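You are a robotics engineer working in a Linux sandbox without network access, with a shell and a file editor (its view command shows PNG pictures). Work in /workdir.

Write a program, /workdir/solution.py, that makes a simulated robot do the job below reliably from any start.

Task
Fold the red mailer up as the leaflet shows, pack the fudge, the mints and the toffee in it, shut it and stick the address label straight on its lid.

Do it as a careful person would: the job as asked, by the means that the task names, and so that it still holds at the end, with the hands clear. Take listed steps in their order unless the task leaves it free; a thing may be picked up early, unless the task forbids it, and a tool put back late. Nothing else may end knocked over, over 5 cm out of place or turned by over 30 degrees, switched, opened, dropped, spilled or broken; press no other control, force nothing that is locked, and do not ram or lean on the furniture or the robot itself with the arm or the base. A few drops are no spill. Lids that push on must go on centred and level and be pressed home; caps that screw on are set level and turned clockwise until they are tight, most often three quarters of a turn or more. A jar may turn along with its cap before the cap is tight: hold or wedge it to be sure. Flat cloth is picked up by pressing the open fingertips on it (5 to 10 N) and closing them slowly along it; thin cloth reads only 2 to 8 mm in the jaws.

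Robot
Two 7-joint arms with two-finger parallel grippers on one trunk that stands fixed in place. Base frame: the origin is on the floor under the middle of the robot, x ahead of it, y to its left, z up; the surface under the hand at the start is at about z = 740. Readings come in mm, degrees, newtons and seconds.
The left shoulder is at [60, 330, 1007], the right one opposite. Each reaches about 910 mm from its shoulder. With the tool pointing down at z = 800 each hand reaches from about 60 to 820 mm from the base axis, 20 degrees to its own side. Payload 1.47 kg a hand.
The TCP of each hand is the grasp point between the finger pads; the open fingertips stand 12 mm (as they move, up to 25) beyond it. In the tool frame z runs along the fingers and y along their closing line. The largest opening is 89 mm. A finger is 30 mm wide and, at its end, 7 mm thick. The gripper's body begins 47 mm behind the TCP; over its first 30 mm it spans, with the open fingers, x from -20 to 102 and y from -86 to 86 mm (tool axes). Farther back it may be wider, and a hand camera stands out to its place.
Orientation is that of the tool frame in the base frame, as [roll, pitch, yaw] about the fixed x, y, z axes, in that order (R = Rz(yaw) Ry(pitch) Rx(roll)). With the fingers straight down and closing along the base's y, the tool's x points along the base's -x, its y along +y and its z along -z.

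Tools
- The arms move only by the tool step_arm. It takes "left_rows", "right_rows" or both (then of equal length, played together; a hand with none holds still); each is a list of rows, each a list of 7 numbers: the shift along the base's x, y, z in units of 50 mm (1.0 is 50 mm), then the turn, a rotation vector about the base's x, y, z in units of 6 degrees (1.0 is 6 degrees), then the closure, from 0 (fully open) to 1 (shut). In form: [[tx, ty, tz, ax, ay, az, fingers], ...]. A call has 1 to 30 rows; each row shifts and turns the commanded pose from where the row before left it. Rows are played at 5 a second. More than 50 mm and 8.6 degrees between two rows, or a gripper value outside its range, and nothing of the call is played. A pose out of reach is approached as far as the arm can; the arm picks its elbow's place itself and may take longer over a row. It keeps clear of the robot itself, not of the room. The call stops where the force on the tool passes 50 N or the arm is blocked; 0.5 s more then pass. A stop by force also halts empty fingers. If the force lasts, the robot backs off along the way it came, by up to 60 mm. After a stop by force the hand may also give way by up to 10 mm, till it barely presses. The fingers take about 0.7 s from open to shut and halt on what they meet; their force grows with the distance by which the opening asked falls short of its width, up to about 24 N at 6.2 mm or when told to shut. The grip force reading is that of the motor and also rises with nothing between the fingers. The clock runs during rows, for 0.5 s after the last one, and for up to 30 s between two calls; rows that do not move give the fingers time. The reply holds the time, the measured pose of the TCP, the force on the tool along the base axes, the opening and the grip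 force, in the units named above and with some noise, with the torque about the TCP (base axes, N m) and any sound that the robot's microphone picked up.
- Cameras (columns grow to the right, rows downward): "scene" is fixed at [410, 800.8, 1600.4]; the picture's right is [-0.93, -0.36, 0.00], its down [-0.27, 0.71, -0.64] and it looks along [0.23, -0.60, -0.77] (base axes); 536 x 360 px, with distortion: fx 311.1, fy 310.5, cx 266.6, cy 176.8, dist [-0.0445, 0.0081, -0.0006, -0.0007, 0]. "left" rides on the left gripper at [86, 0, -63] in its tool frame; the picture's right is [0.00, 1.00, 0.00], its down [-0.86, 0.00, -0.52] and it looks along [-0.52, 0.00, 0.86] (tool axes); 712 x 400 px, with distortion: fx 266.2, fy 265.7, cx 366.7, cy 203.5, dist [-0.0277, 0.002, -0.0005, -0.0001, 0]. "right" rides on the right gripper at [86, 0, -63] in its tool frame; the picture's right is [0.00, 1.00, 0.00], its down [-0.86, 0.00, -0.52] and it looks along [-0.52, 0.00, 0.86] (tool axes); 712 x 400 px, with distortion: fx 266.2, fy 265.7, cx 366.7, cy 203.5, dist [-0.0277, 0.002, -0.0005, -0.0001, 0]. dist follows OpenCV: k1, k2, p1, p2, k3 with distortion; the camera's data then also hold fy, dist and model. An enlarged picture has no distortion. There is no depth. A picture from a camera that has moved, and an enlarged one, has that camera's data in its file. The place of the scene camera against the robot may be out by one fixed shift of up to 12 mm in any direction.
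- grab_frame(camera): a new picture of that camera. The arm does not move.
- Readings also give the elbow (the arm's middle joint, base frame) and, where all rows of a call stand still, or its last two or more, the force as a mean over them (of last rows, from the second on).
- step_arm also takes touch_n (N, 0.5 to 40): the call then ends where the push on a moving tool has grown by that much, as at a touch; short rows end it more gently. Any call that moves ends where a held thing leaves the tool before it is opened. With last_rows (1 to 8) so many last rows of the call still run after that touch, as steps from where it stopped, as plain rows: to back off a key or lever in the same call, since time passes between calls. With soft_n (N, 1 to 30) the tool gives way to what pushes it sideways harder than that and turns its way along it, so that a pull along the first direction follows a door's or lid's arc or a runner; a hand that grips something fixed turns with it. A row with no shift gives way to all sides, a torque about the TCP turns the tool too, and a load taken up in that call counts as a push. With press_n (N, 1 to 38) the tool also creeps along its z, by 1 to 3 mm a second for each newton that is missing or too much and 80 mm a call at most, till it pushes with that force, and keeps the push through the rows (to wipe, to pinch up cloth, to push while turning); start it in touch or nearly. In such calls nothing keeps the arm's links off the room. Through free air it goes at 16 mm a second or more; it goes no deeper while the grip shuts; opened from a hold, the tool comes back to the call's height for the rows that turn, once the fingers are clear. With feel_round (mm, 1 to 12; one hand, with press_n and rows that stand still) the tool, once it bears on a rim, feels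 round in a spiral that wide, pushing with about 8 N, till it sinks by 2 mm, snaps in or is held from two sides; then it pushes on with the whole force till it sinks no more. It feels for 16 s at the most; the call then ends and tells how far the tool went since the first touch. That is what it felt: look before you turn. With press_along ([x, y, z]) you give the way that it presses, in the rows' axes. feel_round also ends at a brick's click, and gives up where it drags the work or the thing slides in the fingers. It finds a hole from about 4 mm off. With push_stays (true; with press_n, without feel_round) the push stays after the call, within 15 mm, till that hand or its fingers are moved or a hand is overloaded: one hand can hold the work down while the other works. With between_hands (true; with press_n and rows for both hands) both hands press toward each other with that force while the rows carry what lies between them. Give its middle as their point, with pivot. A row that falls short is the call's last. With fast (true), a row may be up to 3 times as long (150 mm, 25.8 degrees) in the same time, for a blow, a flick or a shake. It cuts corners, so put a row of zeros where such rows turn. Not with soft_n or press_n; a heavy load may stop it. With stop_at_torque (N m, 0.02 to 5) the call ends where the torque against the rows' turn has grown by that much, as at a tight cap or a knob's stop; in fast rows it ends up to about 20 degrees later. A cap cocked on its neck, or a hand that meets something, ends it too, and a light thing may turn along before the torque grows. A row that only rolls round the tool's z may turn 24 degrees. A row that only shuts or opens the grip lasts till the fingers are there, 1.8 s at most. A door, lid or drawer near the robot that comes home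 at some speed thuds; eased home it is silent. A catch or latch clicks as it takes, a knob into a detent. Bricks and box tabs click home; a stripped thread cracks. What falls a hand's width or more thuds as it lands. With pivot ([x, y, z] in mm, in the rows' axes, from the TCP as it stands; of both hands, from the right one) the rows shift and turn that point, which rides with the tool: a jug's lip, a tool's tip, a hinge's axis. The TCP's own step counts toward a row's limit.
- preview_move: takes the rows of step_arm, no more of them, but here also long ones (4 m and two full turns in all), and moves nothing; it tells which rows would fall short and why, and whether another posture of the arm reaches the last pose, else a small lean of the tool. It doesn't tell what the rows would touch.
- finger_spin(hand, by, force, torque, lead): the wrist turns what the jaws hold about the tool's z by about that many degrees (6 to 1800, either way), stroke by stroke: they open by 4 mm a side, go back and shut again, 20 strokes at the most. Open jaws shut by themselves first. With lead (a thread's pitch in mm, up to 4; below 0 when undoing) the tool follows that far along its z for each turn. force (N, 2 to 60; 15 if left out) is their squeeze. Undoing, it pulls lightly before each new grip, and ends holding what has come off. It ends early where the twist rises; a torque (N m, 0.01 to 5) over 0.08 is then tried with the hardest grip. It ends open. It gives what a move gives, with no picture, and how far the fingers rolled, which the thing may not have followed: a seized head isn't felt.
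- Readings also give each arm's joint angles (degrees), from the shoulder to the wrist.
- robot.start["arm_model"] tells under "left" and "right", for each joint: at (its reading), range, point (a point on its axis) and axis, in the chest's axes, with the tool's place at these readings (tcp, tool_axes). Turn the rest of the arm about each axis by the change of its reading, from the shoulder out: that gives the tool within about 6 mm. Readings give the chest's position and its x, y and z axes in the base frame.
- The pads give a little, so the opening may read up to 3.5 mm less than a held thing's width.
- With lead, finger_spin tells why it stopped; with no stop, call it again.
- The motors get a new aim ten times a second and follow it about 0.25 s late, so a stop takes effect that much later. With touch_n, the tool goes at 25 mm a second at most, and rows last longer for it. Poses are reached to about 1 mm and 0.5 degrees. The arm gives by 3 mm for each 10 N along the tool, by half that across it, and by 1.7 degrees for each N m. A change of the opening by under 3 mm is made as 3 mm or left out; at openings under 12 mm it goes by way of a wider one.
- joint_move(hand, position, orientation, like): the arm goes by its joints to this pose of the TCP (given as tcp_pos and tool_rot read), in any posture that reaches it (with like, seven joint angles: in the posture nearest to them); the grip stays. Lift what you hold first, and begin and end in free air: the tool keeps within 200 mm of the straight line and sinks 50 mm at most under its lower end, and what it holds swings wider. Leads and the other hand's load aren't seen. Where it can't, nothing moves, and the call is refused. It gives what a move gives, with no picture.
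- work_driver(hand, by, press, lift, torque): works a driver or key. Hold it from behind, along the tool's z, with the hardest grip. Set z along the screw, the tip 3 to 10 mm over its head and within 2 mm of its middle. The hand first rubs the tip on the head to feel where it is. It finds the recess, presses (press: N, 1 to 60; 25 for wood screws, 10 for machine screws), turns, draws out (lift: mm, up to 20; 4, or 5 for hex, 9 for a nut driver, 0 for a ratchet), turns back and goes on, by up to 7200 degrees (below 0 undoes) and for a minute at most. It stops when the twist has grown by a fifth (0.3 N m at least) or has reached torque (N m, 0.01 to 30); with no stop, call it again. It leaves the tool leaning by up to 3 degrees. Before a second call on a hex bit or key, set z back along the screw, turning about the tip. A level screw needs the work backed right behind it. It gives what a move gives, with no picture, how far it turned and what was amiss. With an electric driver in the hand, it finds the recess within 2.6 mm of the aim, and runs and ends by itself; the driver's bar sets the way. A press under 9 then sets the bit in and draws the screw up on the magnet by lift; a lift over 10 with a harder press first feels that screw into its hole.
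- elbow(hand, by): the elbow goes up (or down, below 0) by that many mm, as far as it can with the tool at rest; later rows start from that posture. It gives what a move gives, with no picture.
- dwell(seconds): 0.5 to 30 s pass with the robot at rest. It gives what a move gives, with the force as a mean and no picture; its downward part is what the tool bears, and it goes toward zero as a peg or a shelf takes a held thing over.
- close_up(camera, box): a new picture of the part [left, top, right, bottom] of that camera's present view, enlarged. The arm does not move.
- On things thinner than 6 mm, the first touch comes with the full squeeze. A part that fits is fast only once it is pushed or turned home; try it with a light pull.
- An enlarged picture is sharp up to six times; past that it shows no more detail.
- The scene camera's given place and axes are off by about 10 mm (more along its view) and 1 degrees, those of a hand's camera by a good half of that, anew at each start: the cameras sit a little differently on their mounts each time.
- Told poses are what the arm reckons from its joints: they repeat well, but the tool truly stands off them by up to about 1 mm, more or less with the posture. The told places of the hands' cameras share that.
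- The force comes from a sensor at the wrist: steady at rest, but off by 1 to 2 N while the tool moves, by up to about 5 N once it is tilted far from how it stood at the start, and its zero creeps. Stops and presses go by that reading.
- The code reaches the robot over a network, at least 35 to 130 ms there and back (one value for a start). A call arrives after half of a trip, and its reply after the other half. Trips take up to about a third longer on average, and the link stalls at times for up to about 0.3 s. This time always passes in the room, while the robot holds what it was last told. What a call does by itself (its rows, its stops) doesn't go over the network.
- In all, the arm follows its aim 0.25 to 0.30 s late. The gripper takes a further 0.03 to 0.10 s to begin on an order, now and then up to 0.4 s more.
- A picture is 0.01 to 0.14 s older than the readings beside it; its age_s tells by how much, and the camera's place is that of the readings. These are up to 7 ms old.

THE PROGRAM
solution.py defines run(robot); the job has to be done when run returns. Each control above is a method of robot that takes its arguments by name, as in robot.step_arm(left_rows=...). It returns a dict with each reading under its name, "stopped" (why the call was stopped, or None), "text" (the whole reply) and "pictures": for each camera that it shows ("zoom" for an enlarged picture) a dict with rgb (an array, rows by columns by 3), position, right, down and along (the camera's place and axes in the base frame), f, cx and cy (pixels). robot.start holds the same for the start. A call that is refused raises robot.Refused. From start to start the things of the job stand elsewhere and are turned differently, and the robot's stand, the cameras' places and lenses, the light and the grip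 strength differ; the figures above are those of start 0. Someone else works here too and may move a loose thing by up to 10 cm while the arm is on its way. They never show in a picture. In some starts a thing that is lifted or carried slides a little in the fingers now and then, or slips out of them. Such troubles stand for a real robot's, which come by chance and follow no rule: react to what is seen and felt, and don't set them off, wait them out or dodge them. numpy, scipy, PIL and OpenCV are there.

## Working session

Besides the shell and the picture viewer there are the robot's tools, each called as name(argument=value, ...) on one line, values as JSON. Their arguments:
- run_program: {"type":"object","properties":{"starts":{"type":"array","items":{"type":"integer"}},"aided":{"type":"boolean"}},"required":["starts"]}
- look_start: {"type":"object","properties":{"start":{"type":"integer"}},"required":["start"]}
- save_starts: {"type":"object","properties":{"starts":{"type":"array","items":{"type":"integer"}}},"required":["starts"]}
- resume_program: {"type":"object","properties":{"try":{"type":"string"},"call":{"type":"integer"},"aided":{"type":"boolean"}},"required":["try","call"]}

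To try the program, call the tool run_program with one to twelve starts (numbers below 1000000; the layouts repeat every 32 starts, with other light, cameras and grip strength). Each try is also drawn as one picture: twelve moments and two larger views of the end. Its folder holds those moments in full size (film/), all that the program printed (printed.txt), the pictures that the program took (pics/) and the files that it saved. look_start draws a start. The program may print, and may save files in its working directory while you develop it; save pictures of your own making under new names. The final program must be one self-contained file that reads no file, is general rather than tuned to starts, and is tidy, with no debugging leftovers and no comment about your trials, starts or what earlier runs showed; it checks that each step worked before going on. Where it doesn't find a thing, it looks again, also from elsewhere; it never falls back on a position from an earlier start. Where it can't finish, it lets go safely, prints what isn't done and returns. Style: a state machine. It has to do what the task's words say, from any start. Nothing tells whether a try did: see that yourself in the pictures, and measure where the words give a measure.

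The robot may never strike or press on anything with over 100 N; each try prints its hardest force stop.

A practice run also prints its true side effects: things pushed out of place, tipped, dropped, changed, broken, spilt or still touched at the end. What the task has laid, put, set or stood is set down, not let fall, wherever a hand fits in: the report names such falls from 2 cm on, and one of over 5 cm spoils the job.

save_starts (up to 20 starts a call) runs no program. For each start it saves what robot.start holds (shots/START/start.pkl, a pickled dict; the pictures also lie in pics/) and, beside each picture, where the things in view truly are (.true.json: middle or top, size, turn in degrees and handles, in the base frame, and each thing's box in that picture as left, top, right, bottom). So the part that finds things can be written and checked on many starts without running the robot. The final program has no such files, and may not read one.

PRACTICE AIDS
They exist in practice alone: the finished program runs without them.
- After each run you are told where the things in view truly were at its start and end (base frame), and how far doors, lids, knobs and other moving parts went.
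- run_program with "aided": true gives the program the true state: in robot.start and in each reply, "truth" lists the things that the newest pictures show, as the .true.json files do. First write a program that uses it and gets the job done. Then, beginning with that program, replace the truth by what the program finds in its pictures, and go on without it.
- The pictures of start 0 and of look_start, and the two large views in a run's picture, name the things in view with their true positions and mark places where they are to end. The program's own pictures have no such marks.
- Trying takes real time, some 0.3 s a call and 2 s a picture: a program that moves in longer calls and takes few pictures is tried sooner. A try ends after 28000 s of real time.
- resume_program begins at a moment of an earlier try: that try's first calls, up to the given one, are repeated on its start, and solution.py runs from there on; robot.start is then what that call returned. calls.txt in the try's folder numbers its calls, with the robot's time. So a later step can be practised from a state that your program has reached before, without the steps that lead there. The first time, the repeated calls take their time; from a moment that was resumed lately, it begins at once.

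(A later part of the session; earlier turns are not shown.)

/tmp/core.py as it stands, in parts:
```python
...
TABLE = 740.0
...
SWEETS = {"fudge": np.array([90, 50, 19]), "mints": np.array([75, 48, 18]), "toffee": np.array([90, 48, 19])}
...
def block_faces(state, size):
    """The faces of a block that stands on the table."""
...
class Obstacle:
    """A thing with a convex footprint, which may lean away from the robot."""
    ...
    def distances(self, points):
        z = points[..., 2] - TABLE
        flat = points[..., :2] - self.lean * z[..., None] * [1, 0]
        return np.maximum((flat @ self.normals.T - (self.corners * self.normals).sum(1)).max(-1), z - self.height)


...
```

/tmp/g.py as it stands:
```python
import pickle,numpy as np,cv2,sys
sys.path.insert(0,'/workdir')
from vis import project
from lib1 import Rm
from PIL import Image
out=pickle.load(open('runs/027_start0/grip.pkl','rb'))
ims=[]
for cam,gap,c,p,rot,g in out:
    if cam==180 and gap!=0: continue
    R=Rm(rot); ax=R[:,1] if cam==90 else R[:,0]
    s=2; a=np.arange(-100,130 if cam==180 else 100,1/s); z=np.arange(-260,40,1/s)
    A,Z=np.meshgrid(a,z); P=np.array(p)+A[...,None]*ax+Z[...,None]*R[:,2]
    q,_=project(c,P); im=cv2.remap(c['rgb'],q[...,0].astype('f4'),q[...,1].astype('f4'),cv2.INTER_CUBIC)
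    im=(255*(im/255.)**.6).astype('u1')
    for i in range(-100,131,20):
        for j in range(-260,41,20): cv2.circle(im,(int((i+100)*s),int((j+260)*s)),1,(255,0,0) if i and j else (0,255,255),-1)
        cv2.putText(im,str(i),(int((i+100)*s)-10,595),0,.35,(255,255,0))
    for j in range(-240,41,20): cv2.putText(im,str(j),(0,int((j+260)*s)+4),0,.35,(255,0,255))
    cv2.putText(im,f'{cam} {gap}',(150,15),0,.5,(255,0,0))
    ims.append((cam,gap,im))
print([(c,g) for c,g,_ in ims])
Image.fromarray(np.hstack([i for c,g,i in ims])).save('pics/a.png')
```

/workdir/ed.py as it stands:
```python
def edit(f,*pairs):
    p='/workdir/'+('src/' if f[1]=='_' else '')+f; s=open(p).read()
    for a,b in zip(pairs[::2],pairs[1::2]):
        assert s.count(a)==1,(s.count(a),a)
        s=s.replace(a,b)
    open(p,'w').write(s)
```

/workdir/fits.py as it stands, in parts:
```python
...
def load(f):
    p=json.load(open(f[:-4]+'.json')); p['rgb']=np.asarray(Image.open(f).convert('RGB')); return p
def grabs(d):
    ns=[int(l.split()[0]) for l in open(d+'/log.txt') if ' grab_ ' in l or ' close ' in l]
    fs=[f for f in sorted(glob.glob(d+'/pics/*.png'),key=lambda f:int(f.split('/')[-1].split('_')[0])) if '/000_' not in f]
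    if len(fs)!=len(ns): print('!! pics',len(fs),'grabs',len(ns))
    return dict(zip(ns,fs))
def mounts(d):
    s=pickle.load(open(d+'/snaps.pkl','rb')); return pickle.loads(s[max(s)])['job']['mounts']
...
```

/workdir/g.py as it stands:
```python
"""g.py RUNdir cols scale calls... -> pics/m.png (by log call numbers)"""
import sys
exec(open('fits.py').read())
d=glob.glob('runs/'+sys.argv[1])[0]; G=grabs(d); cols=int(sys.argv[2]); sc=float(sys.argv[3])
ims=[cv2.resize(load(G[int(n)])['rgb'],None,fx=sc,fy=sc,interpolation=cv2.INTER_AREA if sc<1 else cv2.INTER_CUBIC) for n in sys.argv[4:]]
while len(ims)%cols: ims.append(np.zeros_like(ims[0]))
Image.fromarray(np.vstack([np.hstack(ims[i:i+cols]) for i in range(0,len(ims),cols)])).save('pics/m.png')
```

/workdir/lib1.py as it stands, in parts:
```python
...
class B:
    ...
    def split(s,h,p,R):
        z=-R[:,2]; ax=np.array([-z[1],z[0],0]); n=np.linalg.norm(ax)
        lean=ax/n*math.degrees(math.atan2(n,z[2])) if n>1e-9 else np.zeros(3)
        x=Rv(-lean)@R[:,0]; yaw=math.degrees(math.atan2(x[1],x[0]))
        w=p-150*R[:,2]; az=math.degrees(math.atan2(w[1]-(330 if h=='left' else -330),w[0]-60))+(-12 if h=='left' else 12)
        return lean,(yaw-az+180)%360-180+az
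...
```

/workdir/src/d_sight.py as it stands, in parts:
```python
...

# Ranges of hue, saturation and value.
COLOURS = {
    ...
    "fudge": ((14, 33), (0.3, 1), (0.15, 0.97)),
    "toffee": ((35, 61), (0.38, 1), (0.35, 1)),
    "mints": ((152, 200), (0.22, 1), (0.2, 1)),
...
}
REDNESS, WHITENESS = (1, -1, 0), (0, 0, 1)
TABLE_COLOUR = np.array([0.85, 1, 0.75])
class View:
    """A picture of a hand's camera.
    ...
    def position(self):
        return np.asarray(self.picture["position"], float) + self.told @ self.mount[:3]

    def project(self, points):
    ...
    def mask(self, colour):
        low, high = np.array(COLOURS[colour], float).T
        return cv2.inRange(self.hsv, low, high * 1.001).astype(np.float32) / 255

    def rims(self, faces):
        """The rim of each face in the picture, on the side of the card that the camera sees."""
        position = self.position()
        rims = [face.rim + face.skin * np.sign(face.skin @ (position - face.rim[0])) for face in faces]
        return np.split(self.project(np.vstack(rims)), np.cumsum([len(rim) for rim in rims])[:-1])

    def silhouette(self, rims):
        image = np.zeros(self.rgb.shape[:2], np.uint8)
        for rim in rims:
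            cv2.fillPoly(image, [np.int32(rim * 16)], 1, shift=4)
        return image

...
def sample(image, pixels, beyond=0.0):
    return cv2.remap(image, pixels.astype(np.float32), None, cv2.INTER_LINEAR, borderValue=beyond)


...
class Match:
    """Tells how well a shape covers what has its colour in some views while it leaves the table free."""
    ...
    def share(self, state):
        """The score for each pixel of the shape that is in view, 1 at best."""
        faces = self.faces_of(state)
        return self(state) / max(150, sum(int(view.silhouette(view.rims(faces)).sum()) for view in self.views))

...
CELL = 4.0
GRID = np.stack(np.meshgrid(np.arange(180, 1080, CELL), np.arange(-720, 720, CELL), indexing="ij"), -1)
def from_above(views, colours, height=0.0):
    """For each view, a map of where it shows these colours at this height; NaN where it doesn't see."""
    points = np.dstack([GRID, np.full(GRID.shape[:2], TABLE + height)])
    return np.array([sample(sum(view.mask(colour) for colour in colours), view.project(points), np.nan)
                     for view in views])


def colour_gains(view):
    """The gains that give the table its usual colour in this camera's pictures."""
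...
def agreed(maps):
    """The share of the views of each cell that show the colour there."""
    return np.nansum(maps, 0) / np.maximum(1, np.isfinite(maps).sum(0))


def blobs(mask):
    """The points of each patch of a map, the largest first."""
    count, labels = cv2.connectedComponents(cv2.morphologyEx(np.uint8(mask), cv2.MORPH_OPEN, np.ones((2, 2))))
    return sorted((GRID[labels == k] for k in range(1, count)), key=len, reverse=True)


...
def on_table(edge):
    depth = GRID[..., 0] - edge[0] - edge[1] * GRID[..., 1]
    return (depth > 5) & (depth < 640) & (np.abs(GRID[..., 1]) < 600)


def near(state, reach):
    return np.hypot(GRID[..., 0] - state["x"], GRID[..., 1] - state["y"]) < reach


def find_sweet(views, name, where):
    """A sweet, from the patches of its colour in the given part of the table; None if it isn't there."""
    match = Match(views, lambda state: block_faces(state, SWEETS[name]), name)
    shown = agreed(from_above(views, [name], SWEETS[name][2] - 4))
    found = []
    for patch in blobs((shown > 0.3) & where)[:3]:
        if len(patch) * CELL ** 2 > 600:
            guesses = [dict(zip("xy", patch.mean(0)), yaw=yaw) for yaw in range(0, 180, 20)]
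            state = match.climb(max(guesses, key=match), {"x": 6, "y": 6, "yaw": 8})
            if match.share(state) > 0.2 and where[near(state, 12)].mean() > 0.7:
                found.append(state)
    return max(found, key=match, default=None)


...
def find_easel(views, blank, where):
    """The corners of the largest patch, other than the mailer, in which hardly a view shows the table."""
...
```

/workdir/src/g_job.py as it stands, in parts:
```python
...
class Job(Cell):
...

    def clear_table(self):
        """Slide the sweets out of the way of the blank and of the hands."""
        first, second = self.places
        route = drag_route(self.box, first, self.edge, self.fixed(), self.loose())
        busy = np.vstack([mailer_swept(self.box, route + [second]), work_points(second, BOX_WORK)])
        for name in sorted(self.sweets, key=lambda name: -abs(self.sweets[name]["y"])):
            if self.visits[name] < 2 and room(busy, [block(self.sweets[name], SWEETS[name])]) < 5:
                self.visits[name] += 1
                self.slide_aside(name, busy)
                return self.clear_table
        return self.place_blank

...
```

View /workdir/pics/m.png

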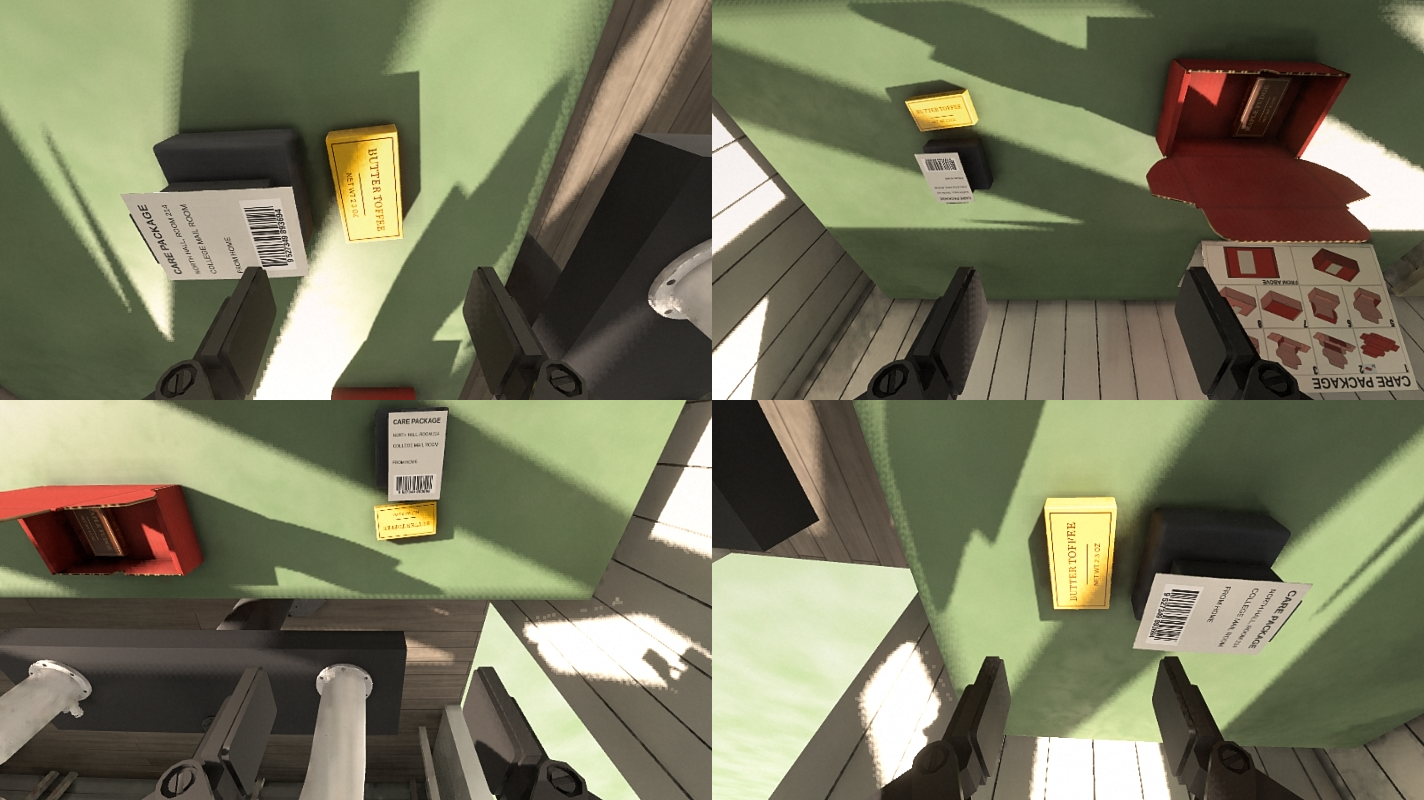

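```bash
cd /workdir && cat > t.py <<'EOF'
import sys,os
exec(open('fits.py').read())
L=pickle.load(open('layouts.pkl','rb'))
d='runs/067_start54'
G=grabs(d); ns=sorted(G); hand=lambda n:'left' if 'left' in G[n] else 'right'; box,edge,easel,sw,lab=L[22]
M=mounts(d); K={hand(n):colour_gains(View(load(G[n]),M['left'])) for n in ns[:2]}; print(K['right'].round(2).tolist())
for n in (256,263,279,563):
    v=View(load(G[n]),M[hand(n)],K[hand(n)])
    m=v.silhouette(v.rims(block_faces(sw['toffee'],SWEETS['toffee']*[.9,.85,1])))>0
    print(n,np.percentile(v.hsv[m]*[1,100,100],[10,30,50,70,90],axis=0).T.round().tolist(), np.median(v.picture['rgb'][m],0), v.mask('toffee')[m].mean())
    b=(v.hsv[...,2]>.95)&~(cv2.dilate(np.uint8(m),np.ones((25,25)))>0)&(v.hsv[...,0]<66)&(v.hsv[...,0]>35)
    print('   other', b.sum(), np.percentile(v.hsv[b][:,1],[50,90,99]).round(2).tolist())
EOF
python3 t.py
```

```text
[0.94, 1.0, 1.08]
256 [[44.0, 45.0, 49.0, 55.0, 57.0], [31.0, 32.0, 43.0, 66.0, 85.0], [60.0, 85.0, 95.0, 97.0, 98.0]] [248.  230.5 130. ] 0.57173914
   other 2135 [0.06, 0.08, 0.09]
263 [[43.0, 48.0, 50.0, 51.0, 54.0], [43.0, 47.0, 53.0, 60.0, 69.0], [62.0, 89.0, 95.0, 96.0, 97.0]] [246. 223. 108.] 0.9592834
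   other 26 [0.05, 0.06, 0.06]
279 [[44.0, 47.0, 51.0, 55.0, 56.0], [38.0, 40.0, 49.0, 67.0, 87.0], [61.0, 89.0, 97.0, 100.0, 100.0]] [255. 231. 118.] 0.8780069
   other 8 [0.01, 0.02, 0.02]
563 [[42.0, 50.0, 56.0, 57.0, 58.0], [31.0, 35.0, 36.0, 45.0, 60.0], [76.0, 96.0, 100.0, 100.0, 100.0]] [255. 249. 150.] 0.40626606
   other 41 [0.0, 0.01, 0.03]
```

```bash
cd /workdir && cat > t.py <<'EOF'
import sys,os
exec(open('fits.py').read())
d='runs/067_start54'
G=grabs(d); ns=sorted(G); hand=lambda n:'left' if 'left' in G[n] else 'right'
S=pickle.load(open(d+'/snaps.pkl','rb')); print(sorted(S))
for k in sorted(S)[1:]:
    J=pickle.loads(S[k])['job']; print(k,{n:[round(float(x)) for x in s.values()] for n,s in J['sweets'].items()}, [round(float(x)) for x in J['label'].values()])
J=pickle.loads(S[254])['job']; print(J['easel'].tolist(), J['edge'])
M,K=J['mounts'],J['gains']
where=on_table(J['edge'])
for n in (256,263,279,281,563):
    v=View(load(G[n]),M[hand(n)],K[hand(n)])
    s=find_sweet([v],'toffee',where)
    match = Match([v], lambda state: block_faces(state, SWEETS['toffee']), 'toffee')
    print(n,s and [round(float(x)) for x in s.values()], match.share({'x':427,'y':-437,'yaw':97}))
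EOF
python3 t.py
```

```text
[0, 11, 81, 97, 116, 142, 165, 200, 235, 254, 355, 460, 559, 571, 581, 591, 601, 611, 620, 628, 638]
11 {'fudge': [493, 240, 84], 'mints': [581, 127, 26], 'toffee': [428, -438, 96]} [512, -436, 70, -88]
81 {'fudge': [532, 309, 84], 'mints': [637, 225, 26], 'toffee': [428, -438, 96]} [512, -436, 70, -88]
97 {'fudge': [532, 309, 84], 'mints': [637, 225, 26], 'toffee': [428, -438, 96]} [512, -436, 70, -88]
116 {'fudge': [532, 309, 84], 'mints': [637, 225, 26], 'toffee': [428, -438, 96]} [512, -436, 70, -88]
142 {'fudge': [532, 309, 84], 'mints': [637, 225, 26], 'toffee': [428, -438, 96]} [512, -436, 70, -88]
165 {'fudge': [532, 309, 84], 'mints': [637, 225, 26], 'toffee': [428, -438, 96]} [512, -436, 70, -88]
200 {'fudge': [532, 309, 84], 'mints': [637, 225, 26], 'toffee': [428, -438, 96]} [512, -436, 70, -88]
235 {'fudge': [532, 309, 84], 'mints': [637, 225, 26], 'toffee': [428, -438, 96]} [512, -436, 70, -88]
254 {'fudge': [424, 37, 0], 'mints': [637, 225, 26], 'toffee': [428, -438, 96]} [512, -436, 70, -88]
355 {'fudge': [424, 37, 0], 'mints': [637, 225, 26], 'toffee': [428, -438, 96]} [512, -436, 70, -88]
460 {'fudge': [424, 37, 0], 'mints': [637, 225, 26], 'toffee': [428, -438, 96]} [512, -436, 70, -88]
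559 {'fudge': [424, 37, 0], 'mints': [637, 225, 26], 'toffee': [428, -438, 96]} [512, -436, 70, -88]
571 {'fudge': [424, 37, 0], 'mints': [637, 225, 26], 'toffee': [427, -438, 97]} [512, -436, 70, -88]
581 {'fudge': [424, 37, 0], 'mints': [637, 225, 26], 'toffee': [448, -445, 30]} [512, -436, 70, -88]
591 {'fudge': [424, 37, 0], 'mints': [637, 225, 26], 'toffee': [427, -438, 96]} [512, -436, 70, -88]
601 {'fudge': [424, 37, 0], 'mints': [637, 225, 26], 'toffee': [447, -446, 34]} [512, -436, 70, -88]
611 {'fudge': [424, 37, 0], 'mints': [637, 225, 26], 'toffee': [428, -437, 96]} [512, -436, 70, -88]
620 {'fudge': [424, 37, 0], 'mints': [637, 225, 26], 'toffee': [434, -437, 86]} [512, -436, 70, -88]
628 {'fudge': [424, 37, 0], 'mints': [637, 225, 26], 'toffee': [433, -438, 88]} [512, -436, 70, -88]
638 {'fudge': [424, 37, 0], 'mints': [637, 225, 26], 'toffee': [428, -439, 90]} [512, -436, 70, -88]
[[924.0, 524.0], [888.0, 524.0], [844.0, 500.0], [804.0, 452.0], [788.0, 432.0], [784.0, 424.0], [768.0, 388.0], [748.0, 300.0], [744.0, 176.0], [744.0, 56.0], [900.0, 56.0], [924.0, 64.0]] [282.  -0.]
256 None 0.49314589022694244
263 [429, -437, 96] 0.8608113841906178
279 [425, -438, 95] 0.7735071290755867
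281 None 0.4829677312087684
563 [427, -438, 97] 0.30990308961529
```

```bash
cd /workdir && cat > t.py <<'EOF'
import sys,os
exec(open('fits.py').read())
L=pickle.load(open('layouts.pkl','rb'))
H=np.zeros((8,8))
for d in sorted(glob.glob('runs/06[3467]_start*')):
    G=grabs(d); ns=sorted(G); hand=lambda n:'left' if 'left' in G[n] else 'right'; box,edge,easel,sw,lab=L[int(d.split('start')[1])%32]
    J=pickle.loads(sorted(pickle.load(open(d+'/snaps.pkl','rb')).items())[1][1])['job']
    M=J['mounts']; K={hand(n):colour_gains(View(load(G[n]),M['left'])) for n in ns[:2]}
    where=on_table(J['edge'])&(GRID[...,0]<720)&(GRID[...,0]>J['edge'][0]+20)&(np.abs(GRID[...,1])<560)
    for s in list(J['sweets'].values())+[J['label']]: where&=~near(s,110)
    where&=~near(J['box'],330)
    h=np.zeros((8,8))
    for n in ns[:6]:
        v=View(load(G[n]),M[hand(n)],K[hand(n)])
        p=sample(v.hsv,v.project(np.dstack([GRID,np.full(GRID.shape[:2],TABLE)])))[where]; p=p[p[:,2]>.35]
        h+=np.histogram2d(p[:,0],p[:,1],[[35,45,50,55,58,61,64,67,70],[.1,.15,.2,.25,.3,.35,.4,.5,1]])[0]
    if h[:5,2:].sum()>20: print(d,h[:5,2:].sum(0))
    H+=h
print(H.astype(int))
EOF
python3 t.py
```

```text
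runs/067_start112 [40.  2.  0.  0.  0.  0.]
[[7301  669   39    2    0    0    0    0]
 [1777  164    1    0    0    0    0    0]
 [ 972   67    0    0    0    0    0    0]
 [ 848   72    0    0    0    0    0    0]
 [1131   83    0    0    0    0    0    0]
 [1299  123    0    0    0    0    0    0]
 [1221  212    4    0    0    0    0    0]
 [ 891  359    4    0    0    0    0    0]]
```

```bash
cd /workdir && python3 - <<'EOF'
from ed import edit
edit('d_sight.py','"toffee": ((35, 61), (0.38, 1), (0.35, 1)),','"toffee": ((35, 63), (0.25, 1), (0.35, 1)),',
 'shown = agreed(from_above(views, [name], SWEETS[name][2] - 4))','shown = cv2.blur(agreed(from_above(views, [name], SWEETS[name][2] - 4)), (3, 3))')
EOF
grep -n "grab_ pack" runs/067_start86/log.txt | cut -c1-100; python3 g.py 067_start86 2 1 238 294; sed -n '228,238p' runs/067_start86/log.txt | cut -c1-200
```

```text
228:228 517s grab_ pack:1671 hover:1194 view:1150 left
238:238 535s grab_ pack:1682 view:1150 left
248:248 558s grab_ pack:1671 hover:1194 view:1150 left
255:255 573s grab_ pack:1676 slide_aside:1295 hover:1194 view:1150 right
264:264 586s grab_ pack:1676 slide_aside:1304 view:1150 right
268:268 597s grab_ pack:1671 hover:1194 view:1150 right
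284:284 625s grab_ pack:1671 hover:1194 view:1150 right
294:294 644s grab_ pack:1682 view:1150 right
304:304 667s grab_ pack:1671 hover:1194 view:1150 right
325:325 705s grab_ pack:1671 hover:1194 view:1150 left
335:335 723s grab_ pack:1682 view:1150 left
228 517s grab_ pack:1671 hover:1194 view:1150 left
229 518s step_ pack:1680 pick:1609 |l [-315.  109.   30.] F[ 1.  1. -1.] g72.5
230 520s step_ pack:1680 pick:1610 |l [-315.  109.    6.] F[ 0.  1. -0.] g72.5
231 521s step_ pack:1680 pick:1612 jaws:298 |l [-316.  109.    6.] F[ 0.  0. -1.] g50.4
232 522s step_ pack:1680 pick:1613 jaws:298 |l [-315.  109.    7.] F[ 0.  1. -0.] g50.1
233 528s step_ pack:1681 carry:1621 |l [-37.   3. 102.] F[-1.  1. -1.] g50.1
234 528s step_ pack:1681 carry:1627 |l [-37.   2.  74.] F[ 0.  0. -1.] g50.1
235 532s step_ pack:1681 carry:1628 |l [-37.   3.   9.] F[-0.  0.  0.] g50.1 q[ 148 -50 -105 131 -77  55 -89]
236 533s step_ pack:1681 carry:1635 jaws:298 |l [-37.   3.   7.] F[0. 1. 0.] g56.3
237 535s step_ pack:1681 carry:1636 |l [-37. -10. 120.] F[ 0.  1. -0.] g70.3
238 535s grab_ pack:1682 view:1150 left
```

View /workdir/pics/m.png

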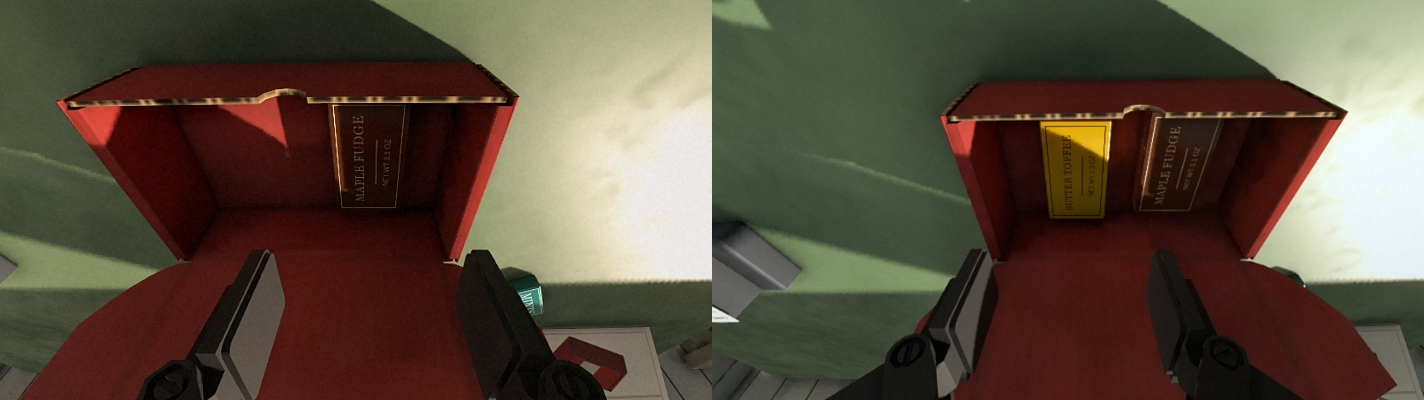

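```bash
cd /workdir && cat > t.py <<'EOF'
import sys,os
exec(open('fits.py').read())
d='runs/067_start86'
G=grabs(d); ns=sorted(G); hand=lambda n:'left' if 'left' in G[n] else 'right'
J=pickle.loads(pickle.load(open(d+'/snaps.pkl','rb'))[340])['job']
M,K=J['mounts'],J['gains']; print(K, J['sweets'])
for n,k in ((238,'fudge'),(294,'toffee'),(294,'fudge')):
    v=View(load(G[n]),M[hand(n)],K[hand(n)])
    m=v.silhouette(v.rims(block_faces({**J['sweets'][k],'x':J['sweets'][k]['x']+15},SWEETS[k]*[.5,.7,1])))>0
    print(n,np.percentile(v.hsv[m]*[1,100,100],[10,30,50,70,90],axis=0).T.round().tolist(), v.mask(k)[m].mean())
    m=np.zeros_like(m); m[130:200,230:290]=1 if n==238 else 0
    if n==238: print('floor',np.percentile(v.hsv[m]*[1,100,100],[1,10,50,90,99],axis=0).T.round().tolist())
    t=v.mask('toffee'); print('toffee px right', t[:,640:].sum(), np.percentile(v.hsv[50:250,600:640].reshape(-1,3)*[1,100,100],[1,10,50,90,99],axis=0).T.round().tolist())
EOF
python3 t.py
```

```text
{'left': array([0.9, 1. , 1. ]), 'right': array([1., 1., 1.])} {'fudge': {'x': np.float64(422.4021739130435), 'y': np.float64(39.73913043478261), 'yaw': 0}, 'mints': {'x': np.float64(427.1528925619835), 'y': np.float64(-1.5929752066115705), 'yaw': np.float64(-5.0)}, 'toffee': {'x': np.float64(419.54038644936884), 'y': np.float64(-37.9929979883403), 'yaw': np.float64(88.0)}}
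238 [[11.0, 14.0, 15.0, 17.0, 21.0], [56.0, 82.0, 86.0, 90.0, 94.0], [10.0, 11.0, 12.0, 13.0, 19.0]] 0.19908015
floor [[1.0, 2.0, 4.0, 6.0, 7.0], [66.0, 72.0, 76.0, 80.0, 83.0], [15.0, 17.0, 22.0, 27.0, 71.0]]
toffee px right 0.0 [[44.0, 52.0, 63.0, 209.0, 246.0], [0.0, 2.0, 9.0, 15.0, 17.0], [71.0, 76.0, 89.0, 92.0, 95.0]]
294 [[38.0, 40.0, 41.0, 42.0, 43.0], [92.0, 96.0, 97.0, 98.0, 99.0], [26.0, 30.0, 32.0, 33.0, 34.0]] 0.030026605
toffee px right 0.0 [[5.0, 11.0, 63.0, 210.0, 220.0], [1.0, 2.0, 7.0, 69.0, 84.0], [15.0, 52.0, 93.0, 100.0, 100.0]]
294 [[15.0, 17.0, 18.0, 20.0, 23.0], [53.0, 71.0, 82.0, 85.0, 88.0], [12.0, 15.0, 16.0, 20.0, 31.0]] 0.697625
toffee px right 0.0 [[5.0, 11.0, 63.0, 210.0, 220.0], [1.0, 2.0, 7.0, 69.0, 84.0], [15.0, 52.0, 93.0, 100.0, 100.0]]
```

```bash
cd /workdir && cat > t.py <<'EOF'
import sys,os
exec(open('fits.py').read())
for d in sorted(glob.glob('runs/06[3467]_start*')):
    G=grabs(d); ns=sorted(G); hand=lambda n:'left' if 'left' in G[n] else 'right'
    K={hand(n):colour_gains(View(load(G[n]),np.zeros(6))) for n in ns[:2]}
    m=np.zeros((400,712),np.uint8)
    cv2.fillPoly(m,[np.int32([(255,275),(268,300),(240,395),(175,395)]),np.int32([(480,275),(530,330),(570,395),(500,395),(475,320)])],1); m=m>0
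    o=np.zeros(4)
    for n in ns[::3]:
        h=View(load(G[n]),np.zeros(6),K[hand(n)]).hsv[m]; k=(h[:,0]>13)&(h[:,0]<33)
        o=np.maximum(o,[(k&(h[:,1]>s)&(h[:,2]>v)).mean() for s,v in ((.3,.15),(.3,.08),(.36,.08),(.5,.06))])
    if o.max()>.08: print(d[5:],(o*100).round().tolist())
EOF
python3 t.py
```

```text
063_start10 [10.0, 10.0, 3.0, 0.0]
063_start14 [0.0, 10.0, 2.0, 0.0]
063_start4 [2.0, 29.0, 24.0, 3.0]
063_start6 [4.0, 12.0, 1.0, 0.0]
064_start32 [13.0, 13.0, 2.0, 1.0]
064_start51 [7.0, 14.0, 4.0, 1.0]
066_start80 [5.0, 15.0, 12.0, 6.0]
067_start112 [19.0, 19.0, 5.0, 1.0]
067_start49 [1.0, 13.0, 2.0, 1.0]
067_start50 [10.0, 22.0, 20.0, 6.0]
067_start54 [8.0, 18.0, 13.0, 1.0]
067_start86 [29.0, 34.0, 7.0, 1.0]
067_start88 [7.0, 17.0, 4.0, 0.0]
```

```bash
cd /workdir && python3 - <<'EOF'
from ed import edit
s=open('src/d_sight.py').read()
a=s.index('# Ranges of hue'); b=s.index('REDNESS,')
s=s[:a]+'''# Ranges of hue, saturation and value. Sweets may lie in deep shade or in full sun.
COLOURS = {
    "red": [((-15, 13), (0.38, 1), (0.15, 1))],
    "fudge": [((14, 33), (0.3, 1), (0.15, 0.97)), ((12, 33), (0.6, 1), (0.05, 0.2))],
    "toffee": [((35, 63), (0.25, 1), (0.8, 1)), ((35, 60), (0.45, 1), (0.12, 1))],
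    "mints": [((152, 200), (0.22, 1), (0.2, 1)), ((145, 200), (0.45, 1), (0.07, 0.3))],
    "table": [((66, 140), (0.11, 0.55), (0.1, 1))],
    "white": [((-90, 270), (0, 0.17), (0.45, 1))],
    "dark": [((-90, 270), (0, 0.4), (0, 0.33))],
    "sunlit": [((57, 140), (0.05, 0.55), (0.9, 1))],
}
'''+s[b:]
open('src/d_sight.py','w').write(s)
edit('d_sight.py','''        low, high = np.array(COLOURS[colour], float).T
        return cv2.inRange(self.hsv, low, high * 1.001).astype(np.float32) / 255
''','''        ranges = np.array(COLOURS[colour], float).transpose(0, 2, 1)
        return np.max([cv2.inRange(self.hsv, low, high * 1.001) for low, high in ranges], 0).astype(np.float32) / 255
''')
EOF
cat > swtest.py <<'EOF'
"""swtest.py RUN... : sweet finding in all close views and the survey, new code against what followed"""
import sys,os
exec(open('fits.py').read())
L=pickle.load(open('layouts.pkl','rb'))
for d in sys.argv[1:]:
    G=grabs(d); ns=sorted(G); hand=lambda n:'left' if 'left' in G[n] else 'right'; box,edge,easel,sw,lab=L[int(d.split('start')[1])%32]
    S=pickle.load(open(d+'/snaps.pkl','rb')); J=pickle.loads(S[sorted(S)[1]])['job']; M=J['mounts']
    K={hand(n):colour_gains(View(load(G[n]),M['left'])) for n in ns[:2]}
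    V=lambda n:View(load(G[n]),M[hand(n)],K[hand(n)])
    vs=[V(n) for n in ns[:6]]; e=J['edge']; ea=find_easel(vs,J['box'],on_table(e)); where=on_table(e)
    if ea is not None: where&=Obstacle(ea,275).distances(np.dstack([GRID,np.zeros(GRID.shape[:2])]))>10
    dist=lambda a,c:round(math.hypot(a['x']-c['x'],a['y']-c['y'])) if a else None
    o=f"{d[5:].replace('_start',':')} ea{np.abs(np.r_[ea.min(0)-J['easel'].min(0),ea.max(0)-J['easel'].max(0)]).max() if ea is not None and J['easel'] is not None else None} {[dist(find_sweet(vs,k,where),sw[k]) for k in SWEETS]}"
    log={int(l.split()[0]):l for l in open(d+'/log.txt')}
    for n in [n for n in ns if (' pack:' in log[n] or 'clear_table' in log[n]) and 'look' not in log[n]][:14]:
        v=V(n); c=v.position(); c=c+v.told[:,2]*(c[2]-755)/-v.told[2,2]; wh=where&near({'x':c[0],'y':c[1]},130)
        t=''
        for k in SWEETS:
            a=find_sweet([v],k,wh)
            if a: t+=f"{k[0]}{round(a['x'])},{round(a['y'])},{round(a['yaw'])%180}"
        o+=f" {'H' if 'hover' in log[n] else 'C'}{t or '-'+str(n)}"
    print(o,flush=True)
EOF
(python3 swtest.py runs/067_start{54,86,112} runs/063_start{4,18,28} > /tmp/a.txt &  python3 swtest.py runs/067_start{49,50,88} runs/066_start{56,80} runs/064_start48 > /tmp/b.txt; wait); cat /tmp/a.txt /tmp/b.txt
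```

```text
067:54 ea0.0 [2, 1, 1] Hf493,239,85 Cf532,309,84 Hm582,126,25 Cm638,225,26 Hf532,313,85 Cf424,38,0 Ht427,-439,96 Ht426,-440,96 Ht426,-439,97 Ht426,-439,98 Ht426,-440,98 Ht426,-439,98 Ht426,-439,98 Ht427,-438,96
067:86 ea0.0 [1, 1, 1] Hf493,239,85 Cf535,309,85 Hm582,127,26 Cm637,223,26 Hf535,312,84 Cf426,37,178 Hf423,40,178 Ht427,-436,97 Ct346,-437,96 Ht346,-435,96 Ht346,-429,91 Cf420,41,0t429,-37,177 Hf423,39,0t428,-38,176 Hm638,226,26
067:112 ea0.0 [0, 1, 2] Hf392,199,80m502,234,73 Cm501,347,74 Hf395,201,80 Cf395,450,80 Hf395,454,80 Cf440,58,179 Ht326,-428,114 Ct325,-377,113 Ht325,-377,113 Cf435,59,0t441,-18,178 Hm502,350,72 Cf440,85,0m446,22,0t439,-44,0
063:4 ea20.0 [0, 2, 3] Hf420,269,38 Cf495,401,40 Hf493,401,39 Cf419,34,178 Ht345,-304,70 Cf416,37,178t424,-43,179 Hm573,266,21 Cf418,62,0m425,-3,0t423,-70,0
063:18 ea24.0 [None, 2, 2] Hf668,247,154 Cf669,300,152 Hf669,302,153 Cf472,-2,2 Ht631,-433,133 Cf473,1,1t482,-76,1 Hm477,450,121 Cf472,22,4m479,-40,2t480,-107,3
063:28 ea4.0 [2, 2, 1] Hm440,374,116 Cm451,396,116 Hf600,373,62 Cf477,37,0 Ht562,-318,132 Cf476,38,0t485,-39,1 Hm450,397,116 Cf476,51,4m491,2,0t508,-40,172
067:49 ea0.0 [3, 3, 1] Ht429,-275,46 Ct404,-319,45 Hf412,534,127 Cf445,127,1 Ht404,-319,45 Ct386,-330,46 Ht385,-332,46 Ht386,-328,48 Ht386,-329,48 Cf442,127,0t449,52,3 Hm581,363,108 Cf442,156,4m445,93,0t449,28,2
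067:50 ea0.0 [3, 1, 3] Hf668,246,156 Cf669,297,147 Hf669,299,150 Cf469,-4,0 Ht629,-432,133 Cf470,1,178t476,-77,179 Hm475,449,121 Cf470,20,1m476,-41,0t476,-108,0
067:88 ea0.0 [1, 0, 1] Ht567,-327,50 Ct587,-445,45 Hf599,343,98 Cf568,47,2 Ht587,-445,45 Ct573,-421,47 Ht573,-421,47 Ct560,-398,47 Ht560,-399,48 Cf564,50,0t575,-29,2 Hm815,242,176 Cm642,340,176 Hm641,342,176 Cf565,74,2m573,10,0t571,-53,2
066:56 ea12.0 [1, 1, 0] Ht565,-326,50 Ct565,-406,50 Hf600,343,98 Cf574,48,179 Ht565,-407,50 Ct542,-419,50 Ht542,-419,50 Cf573,54,176t578,-25,0 Hm815,239,178 Cm685,316,176 Hm687,316,176 Cf575,73,0m579,8,178t576,-53,179
066:80 ea228.0 [2, 1, 1] Hf394,201,80m501,235,74 Cm555,331,75 Hf394,202,81 Cf392,451,80 Hf391,453,81 Cf440,61,1 Ht327,-427,114 Ct326,-278,114 Ht325,-279,114 Cf438,58,0t449,-16,2 Hm555,335,75 Cf438,89,4m445,25,2t446,-38,0
064:48 ea0.0 [1, 1, 1] Hf394,201,80m502,235,74 Cm558,331,74 Hf395,201,81 Cf521,417,81m559,331,78 Hf518,422,81 Cf465,56,178 Ht327,-430,114 Ct326,-182,115 Ht326,-180,114 Ht339,-112,114 Ht339,-111,114 Ht339,-111,114 Ht339,-111,114 Ht339,-112,114
```

```bash
cd /workdir && python3 - <<'EOF'
from ed import edit
edit('d_sight.py','blobs((shown > 0.3) & where)[:3]','blobs((shown > 0.35) & where)[:4]')
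EOF
cat > t.py <<'EOF'
import sys,os
exec(open('fits.py').read())
ims=[]
for d in ('runs/066_start80','runs/063_start18'):
    G=grabs(d); ns=sorted(G); hand=lambda n:'left' if 'left' in G[n] else 'right'
    S=pickle.load(open(d+'/snaps.pkl','rb')); J=pickle.loads(S[sorted(S)[1]])['job']; M=J['mounts']
    K={hand(n):colour_gains(View(load(G[n]),M['left'])) for n in ns[:2]}
    vs=[View(load(G[n]),M[hand(n)],K[hand(n)]) for n in ns[:6]]; e=J['edge']; ea=find_easel(vs,J['box'],on_table(e))
    print(ea.min(0),ea.max(0),J['easel'].min(0),J['easel'].max(0), find_sweet(vs,'fudge',on_table(e)))
    free=agreed(from_above(vs,["table","sunlit","mints","toffee"])).clip(0,1)
    f=cv2.blur(agreed(from_above(vs, ['fudge'], 15)), (3, 3))
    ims.append(np.dstack([np.maximum(f,free),free,free])*255)
    im=np.dstack([agreed([sample(v.rgb[...,k].copy(),v.project(np.dstack([GRID,np.full(GRID.shape[:2],TABLE)])),np.nan) for v in vs]) for k in range(3)])
    cv2.polylines(im,[np.int32((ea[:,::-1]-GRID[0,0,::-1])/CELL)],True,(0,0,255),1)
    ims.append(im)
im=np.vstack([np.hstack([i[::-1,::-1] for i in ims[:2]]),np.hstack([i[::-1,::-1] for i in ims[2:]])])
Image.fromarray(np.uint8(im.clip(0,255))).resize((1296,810)).save('pics/m.png')
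EOF
python3 t.py
```

```text
[616.  28.] [924. 600.] [616. 256.] [924. 600.] {'x': np.float64(392.34744408945687), 'y': np.float64(201.49041533546327), 'yaw': 80}
[820. 124.] [1020.  600.] [844. 128.] [1020.  600.] None
```

View /workdir/pics/m.png

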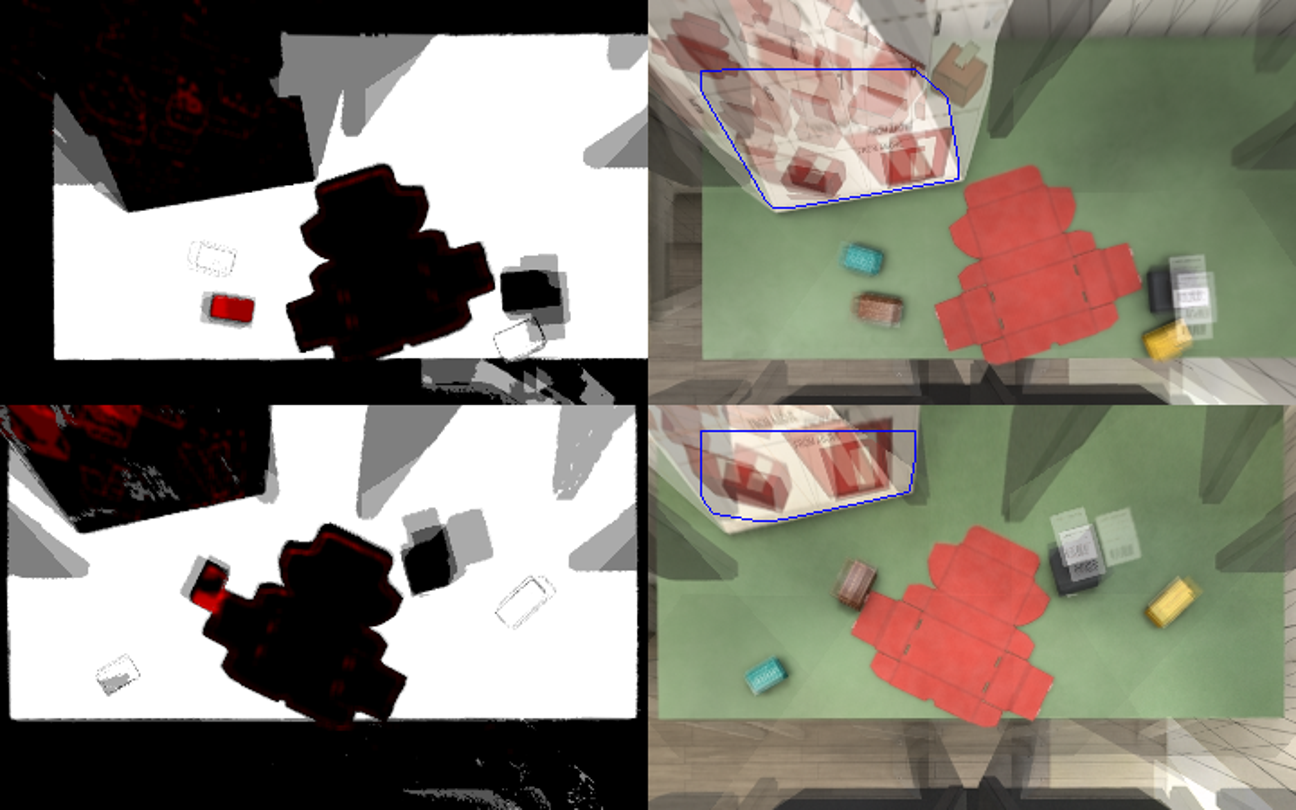

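```bash
cd /workdir && python3 - <<'EOF'
from ed import edit
edit('d_sight.py','''    "fudge": [((14, 33), (0.3, 1), (0.15, 0.97)), ((12, 33), (0.6, 1), (0.05, 0.2))],
''','''    "fudge": [((14, 33), (0.3, 1), (0.15, 0.97)), ((12, 33), (0.6, 1), (0.05, 0.2)),
              ((11, 28), (0.19, 0.38), (0.4, 0.9))],
''','Sweets may lie in deep shade or in full sun.','Sweets may lie in deep shade, in full sun or under a glare.')
EOF
(python3 swtest.py runs/067_start{54,86} runs/063_start{14,18,17} > /tmp/a.txt &  python3 swtest.py runs/067_start{112,50} runs/066_start{56,59} runs/064_start52 > /tmp/b.txt; wait); cat /tmp/a.txt /tmp/b.txt | cut -c1-250; sed -n '22,33p' runs/067_start112/log.txt | cut -c1-150 | head -3; python3 g.py 067_start112 2 1 35 36 45 46
```

```text
067:54 ea0.0 [1, 1, 1] Hf493,238,85 Cf532,309,84 Hm582,126,25 Cm637,225,26 Hf532,313,85 Cf424,38,0 Ht426,-439,97 Ht426,-440,96 Ht425,-440,98 Ht425,-439,98 Ht426,-439,98 Ht427,-439,97 Ht426,-439,97 Ht425,-439,97
067:86 ea0.0 [1, 0, 1] Hf493,239,85 Cf535,309,85 Hm582,128,24 Cm636,223,26 Hf534,312,85 Cf426,37,178 Hf425,39,178 Ht427,-436,97 Ct347,-437,96 Ht347,-435,96 Ht346,-429,91 Cf420,40,178t427,-36,178 Hf424,39,0t427,-37,178 Hm637,225,26
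063:14 ea4.0 [0, 3, 4] Hf425,158,177 Cf500,287,178 Hf500,289,178 Cf402,35,0 Ht505,-534,74 Cf398,34,0t404,-40,0 Hm666,191,35 Cf402,62,2m408,-2,0t408,-68,0
063:18 ea24.0 [2, 2, 2] Hf668,248,154 Cf669,301,152 Hf668,302,153 Cf473,-2,2 Ht631,-433,134 Cf472,1,2t482,-75,2 Hm476,450,120 Cf470,21,2m478,-43,0t478,-107,4
063:17 ea4.0 [2, 3, 1] Hf414,534,126 Cf434,127,0 Ht429,-279,46 Cf434,128,0t442,50,1 Hm583,363,107 Cf433,154,3m438,91,0t443,26,4
067:112 ea0.0 [1, 0, 3] Hf393,201,80m503,235,74 Cm501,348,74 Hf395,201,80 Cf395,451,80 Hf395,454,80 Cf440,58,179 Ht325,-428,114 Ct324,-377,113 Ht325,-378,113 Cf435,58,179t441,-18,178 Hm501,351,74 Cf439,85,0m445,19,178t440,-46,0
067:50 ea0.0 [2, 3, 2] Hf668,246,155 Cf669,298,146 Hf668,300,148 Cf473,-4,0 Ht629,-433,134 Cf471,3,178t476,-76,179 Hm476,448,119 Cf469,20,0m476,-41,0t474,-108,1
066:56 ea12.0 [2, 1, 1] Ht566,-326,49 Ct565,-406,51 Hf600,343,99 Cf574,47,179 Ht564,-407,50 Ct542,-419,50 Ht543,-419,50 Cf572,50,177t579,-25,179 Hm815,239,176 Cm685,316,174 Hm687,317,176 Cf575,72,179m579,10,179t575,-54,0
066:59 ea4.0 [3, 2, 2] Ht434,-275,109 Ct434,-324,109 Hf384,449,34 Cf371,38,179 Ht433,-325,108 Cf371,38,179t378,-39,0 Hm566,295,18 Hm580,352,12 Hm580,351,10 Cf371,65,0m376,2,1t375,-63,0
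064:52 ea0.0 [2, 1, 3] Hm620,255,8 Cm619,281,8 Hf479,153,92 Cf477,406,91 Hf475,406,92 Cf518,38,179 Ht565,-517,152 Cf515,40,0t525,-36,178 Hm619,283,8 Cf519,66,0m524,0,178t524,-63,0
22 46s grab_ clear_table:1409 slide_aside:1304 view:1150 left
23 50s step_ clear_table:1409 slide_aside:1295 hover:1193 bring:327 |l [-342.   81.  109.] F[ 0. -0.  0.] g88.7
24 50s grab_ clear_table:1409 slide_aside:1295 hover:1194 view:1150 leftTraceback (most recent call last):
  File "/workdir/g.py", line 5, in <module>
    ims=[cv2.resize(load(G[int(n)])['rgb'],None,fx=sc,fy=sc,interpolation=cv2.INTER_AREA if sc<1 else cv2.INTER_CUBIC) for n in sys.argv[4:]]
                         ~^^^^^^^^
KeyError: 45
```

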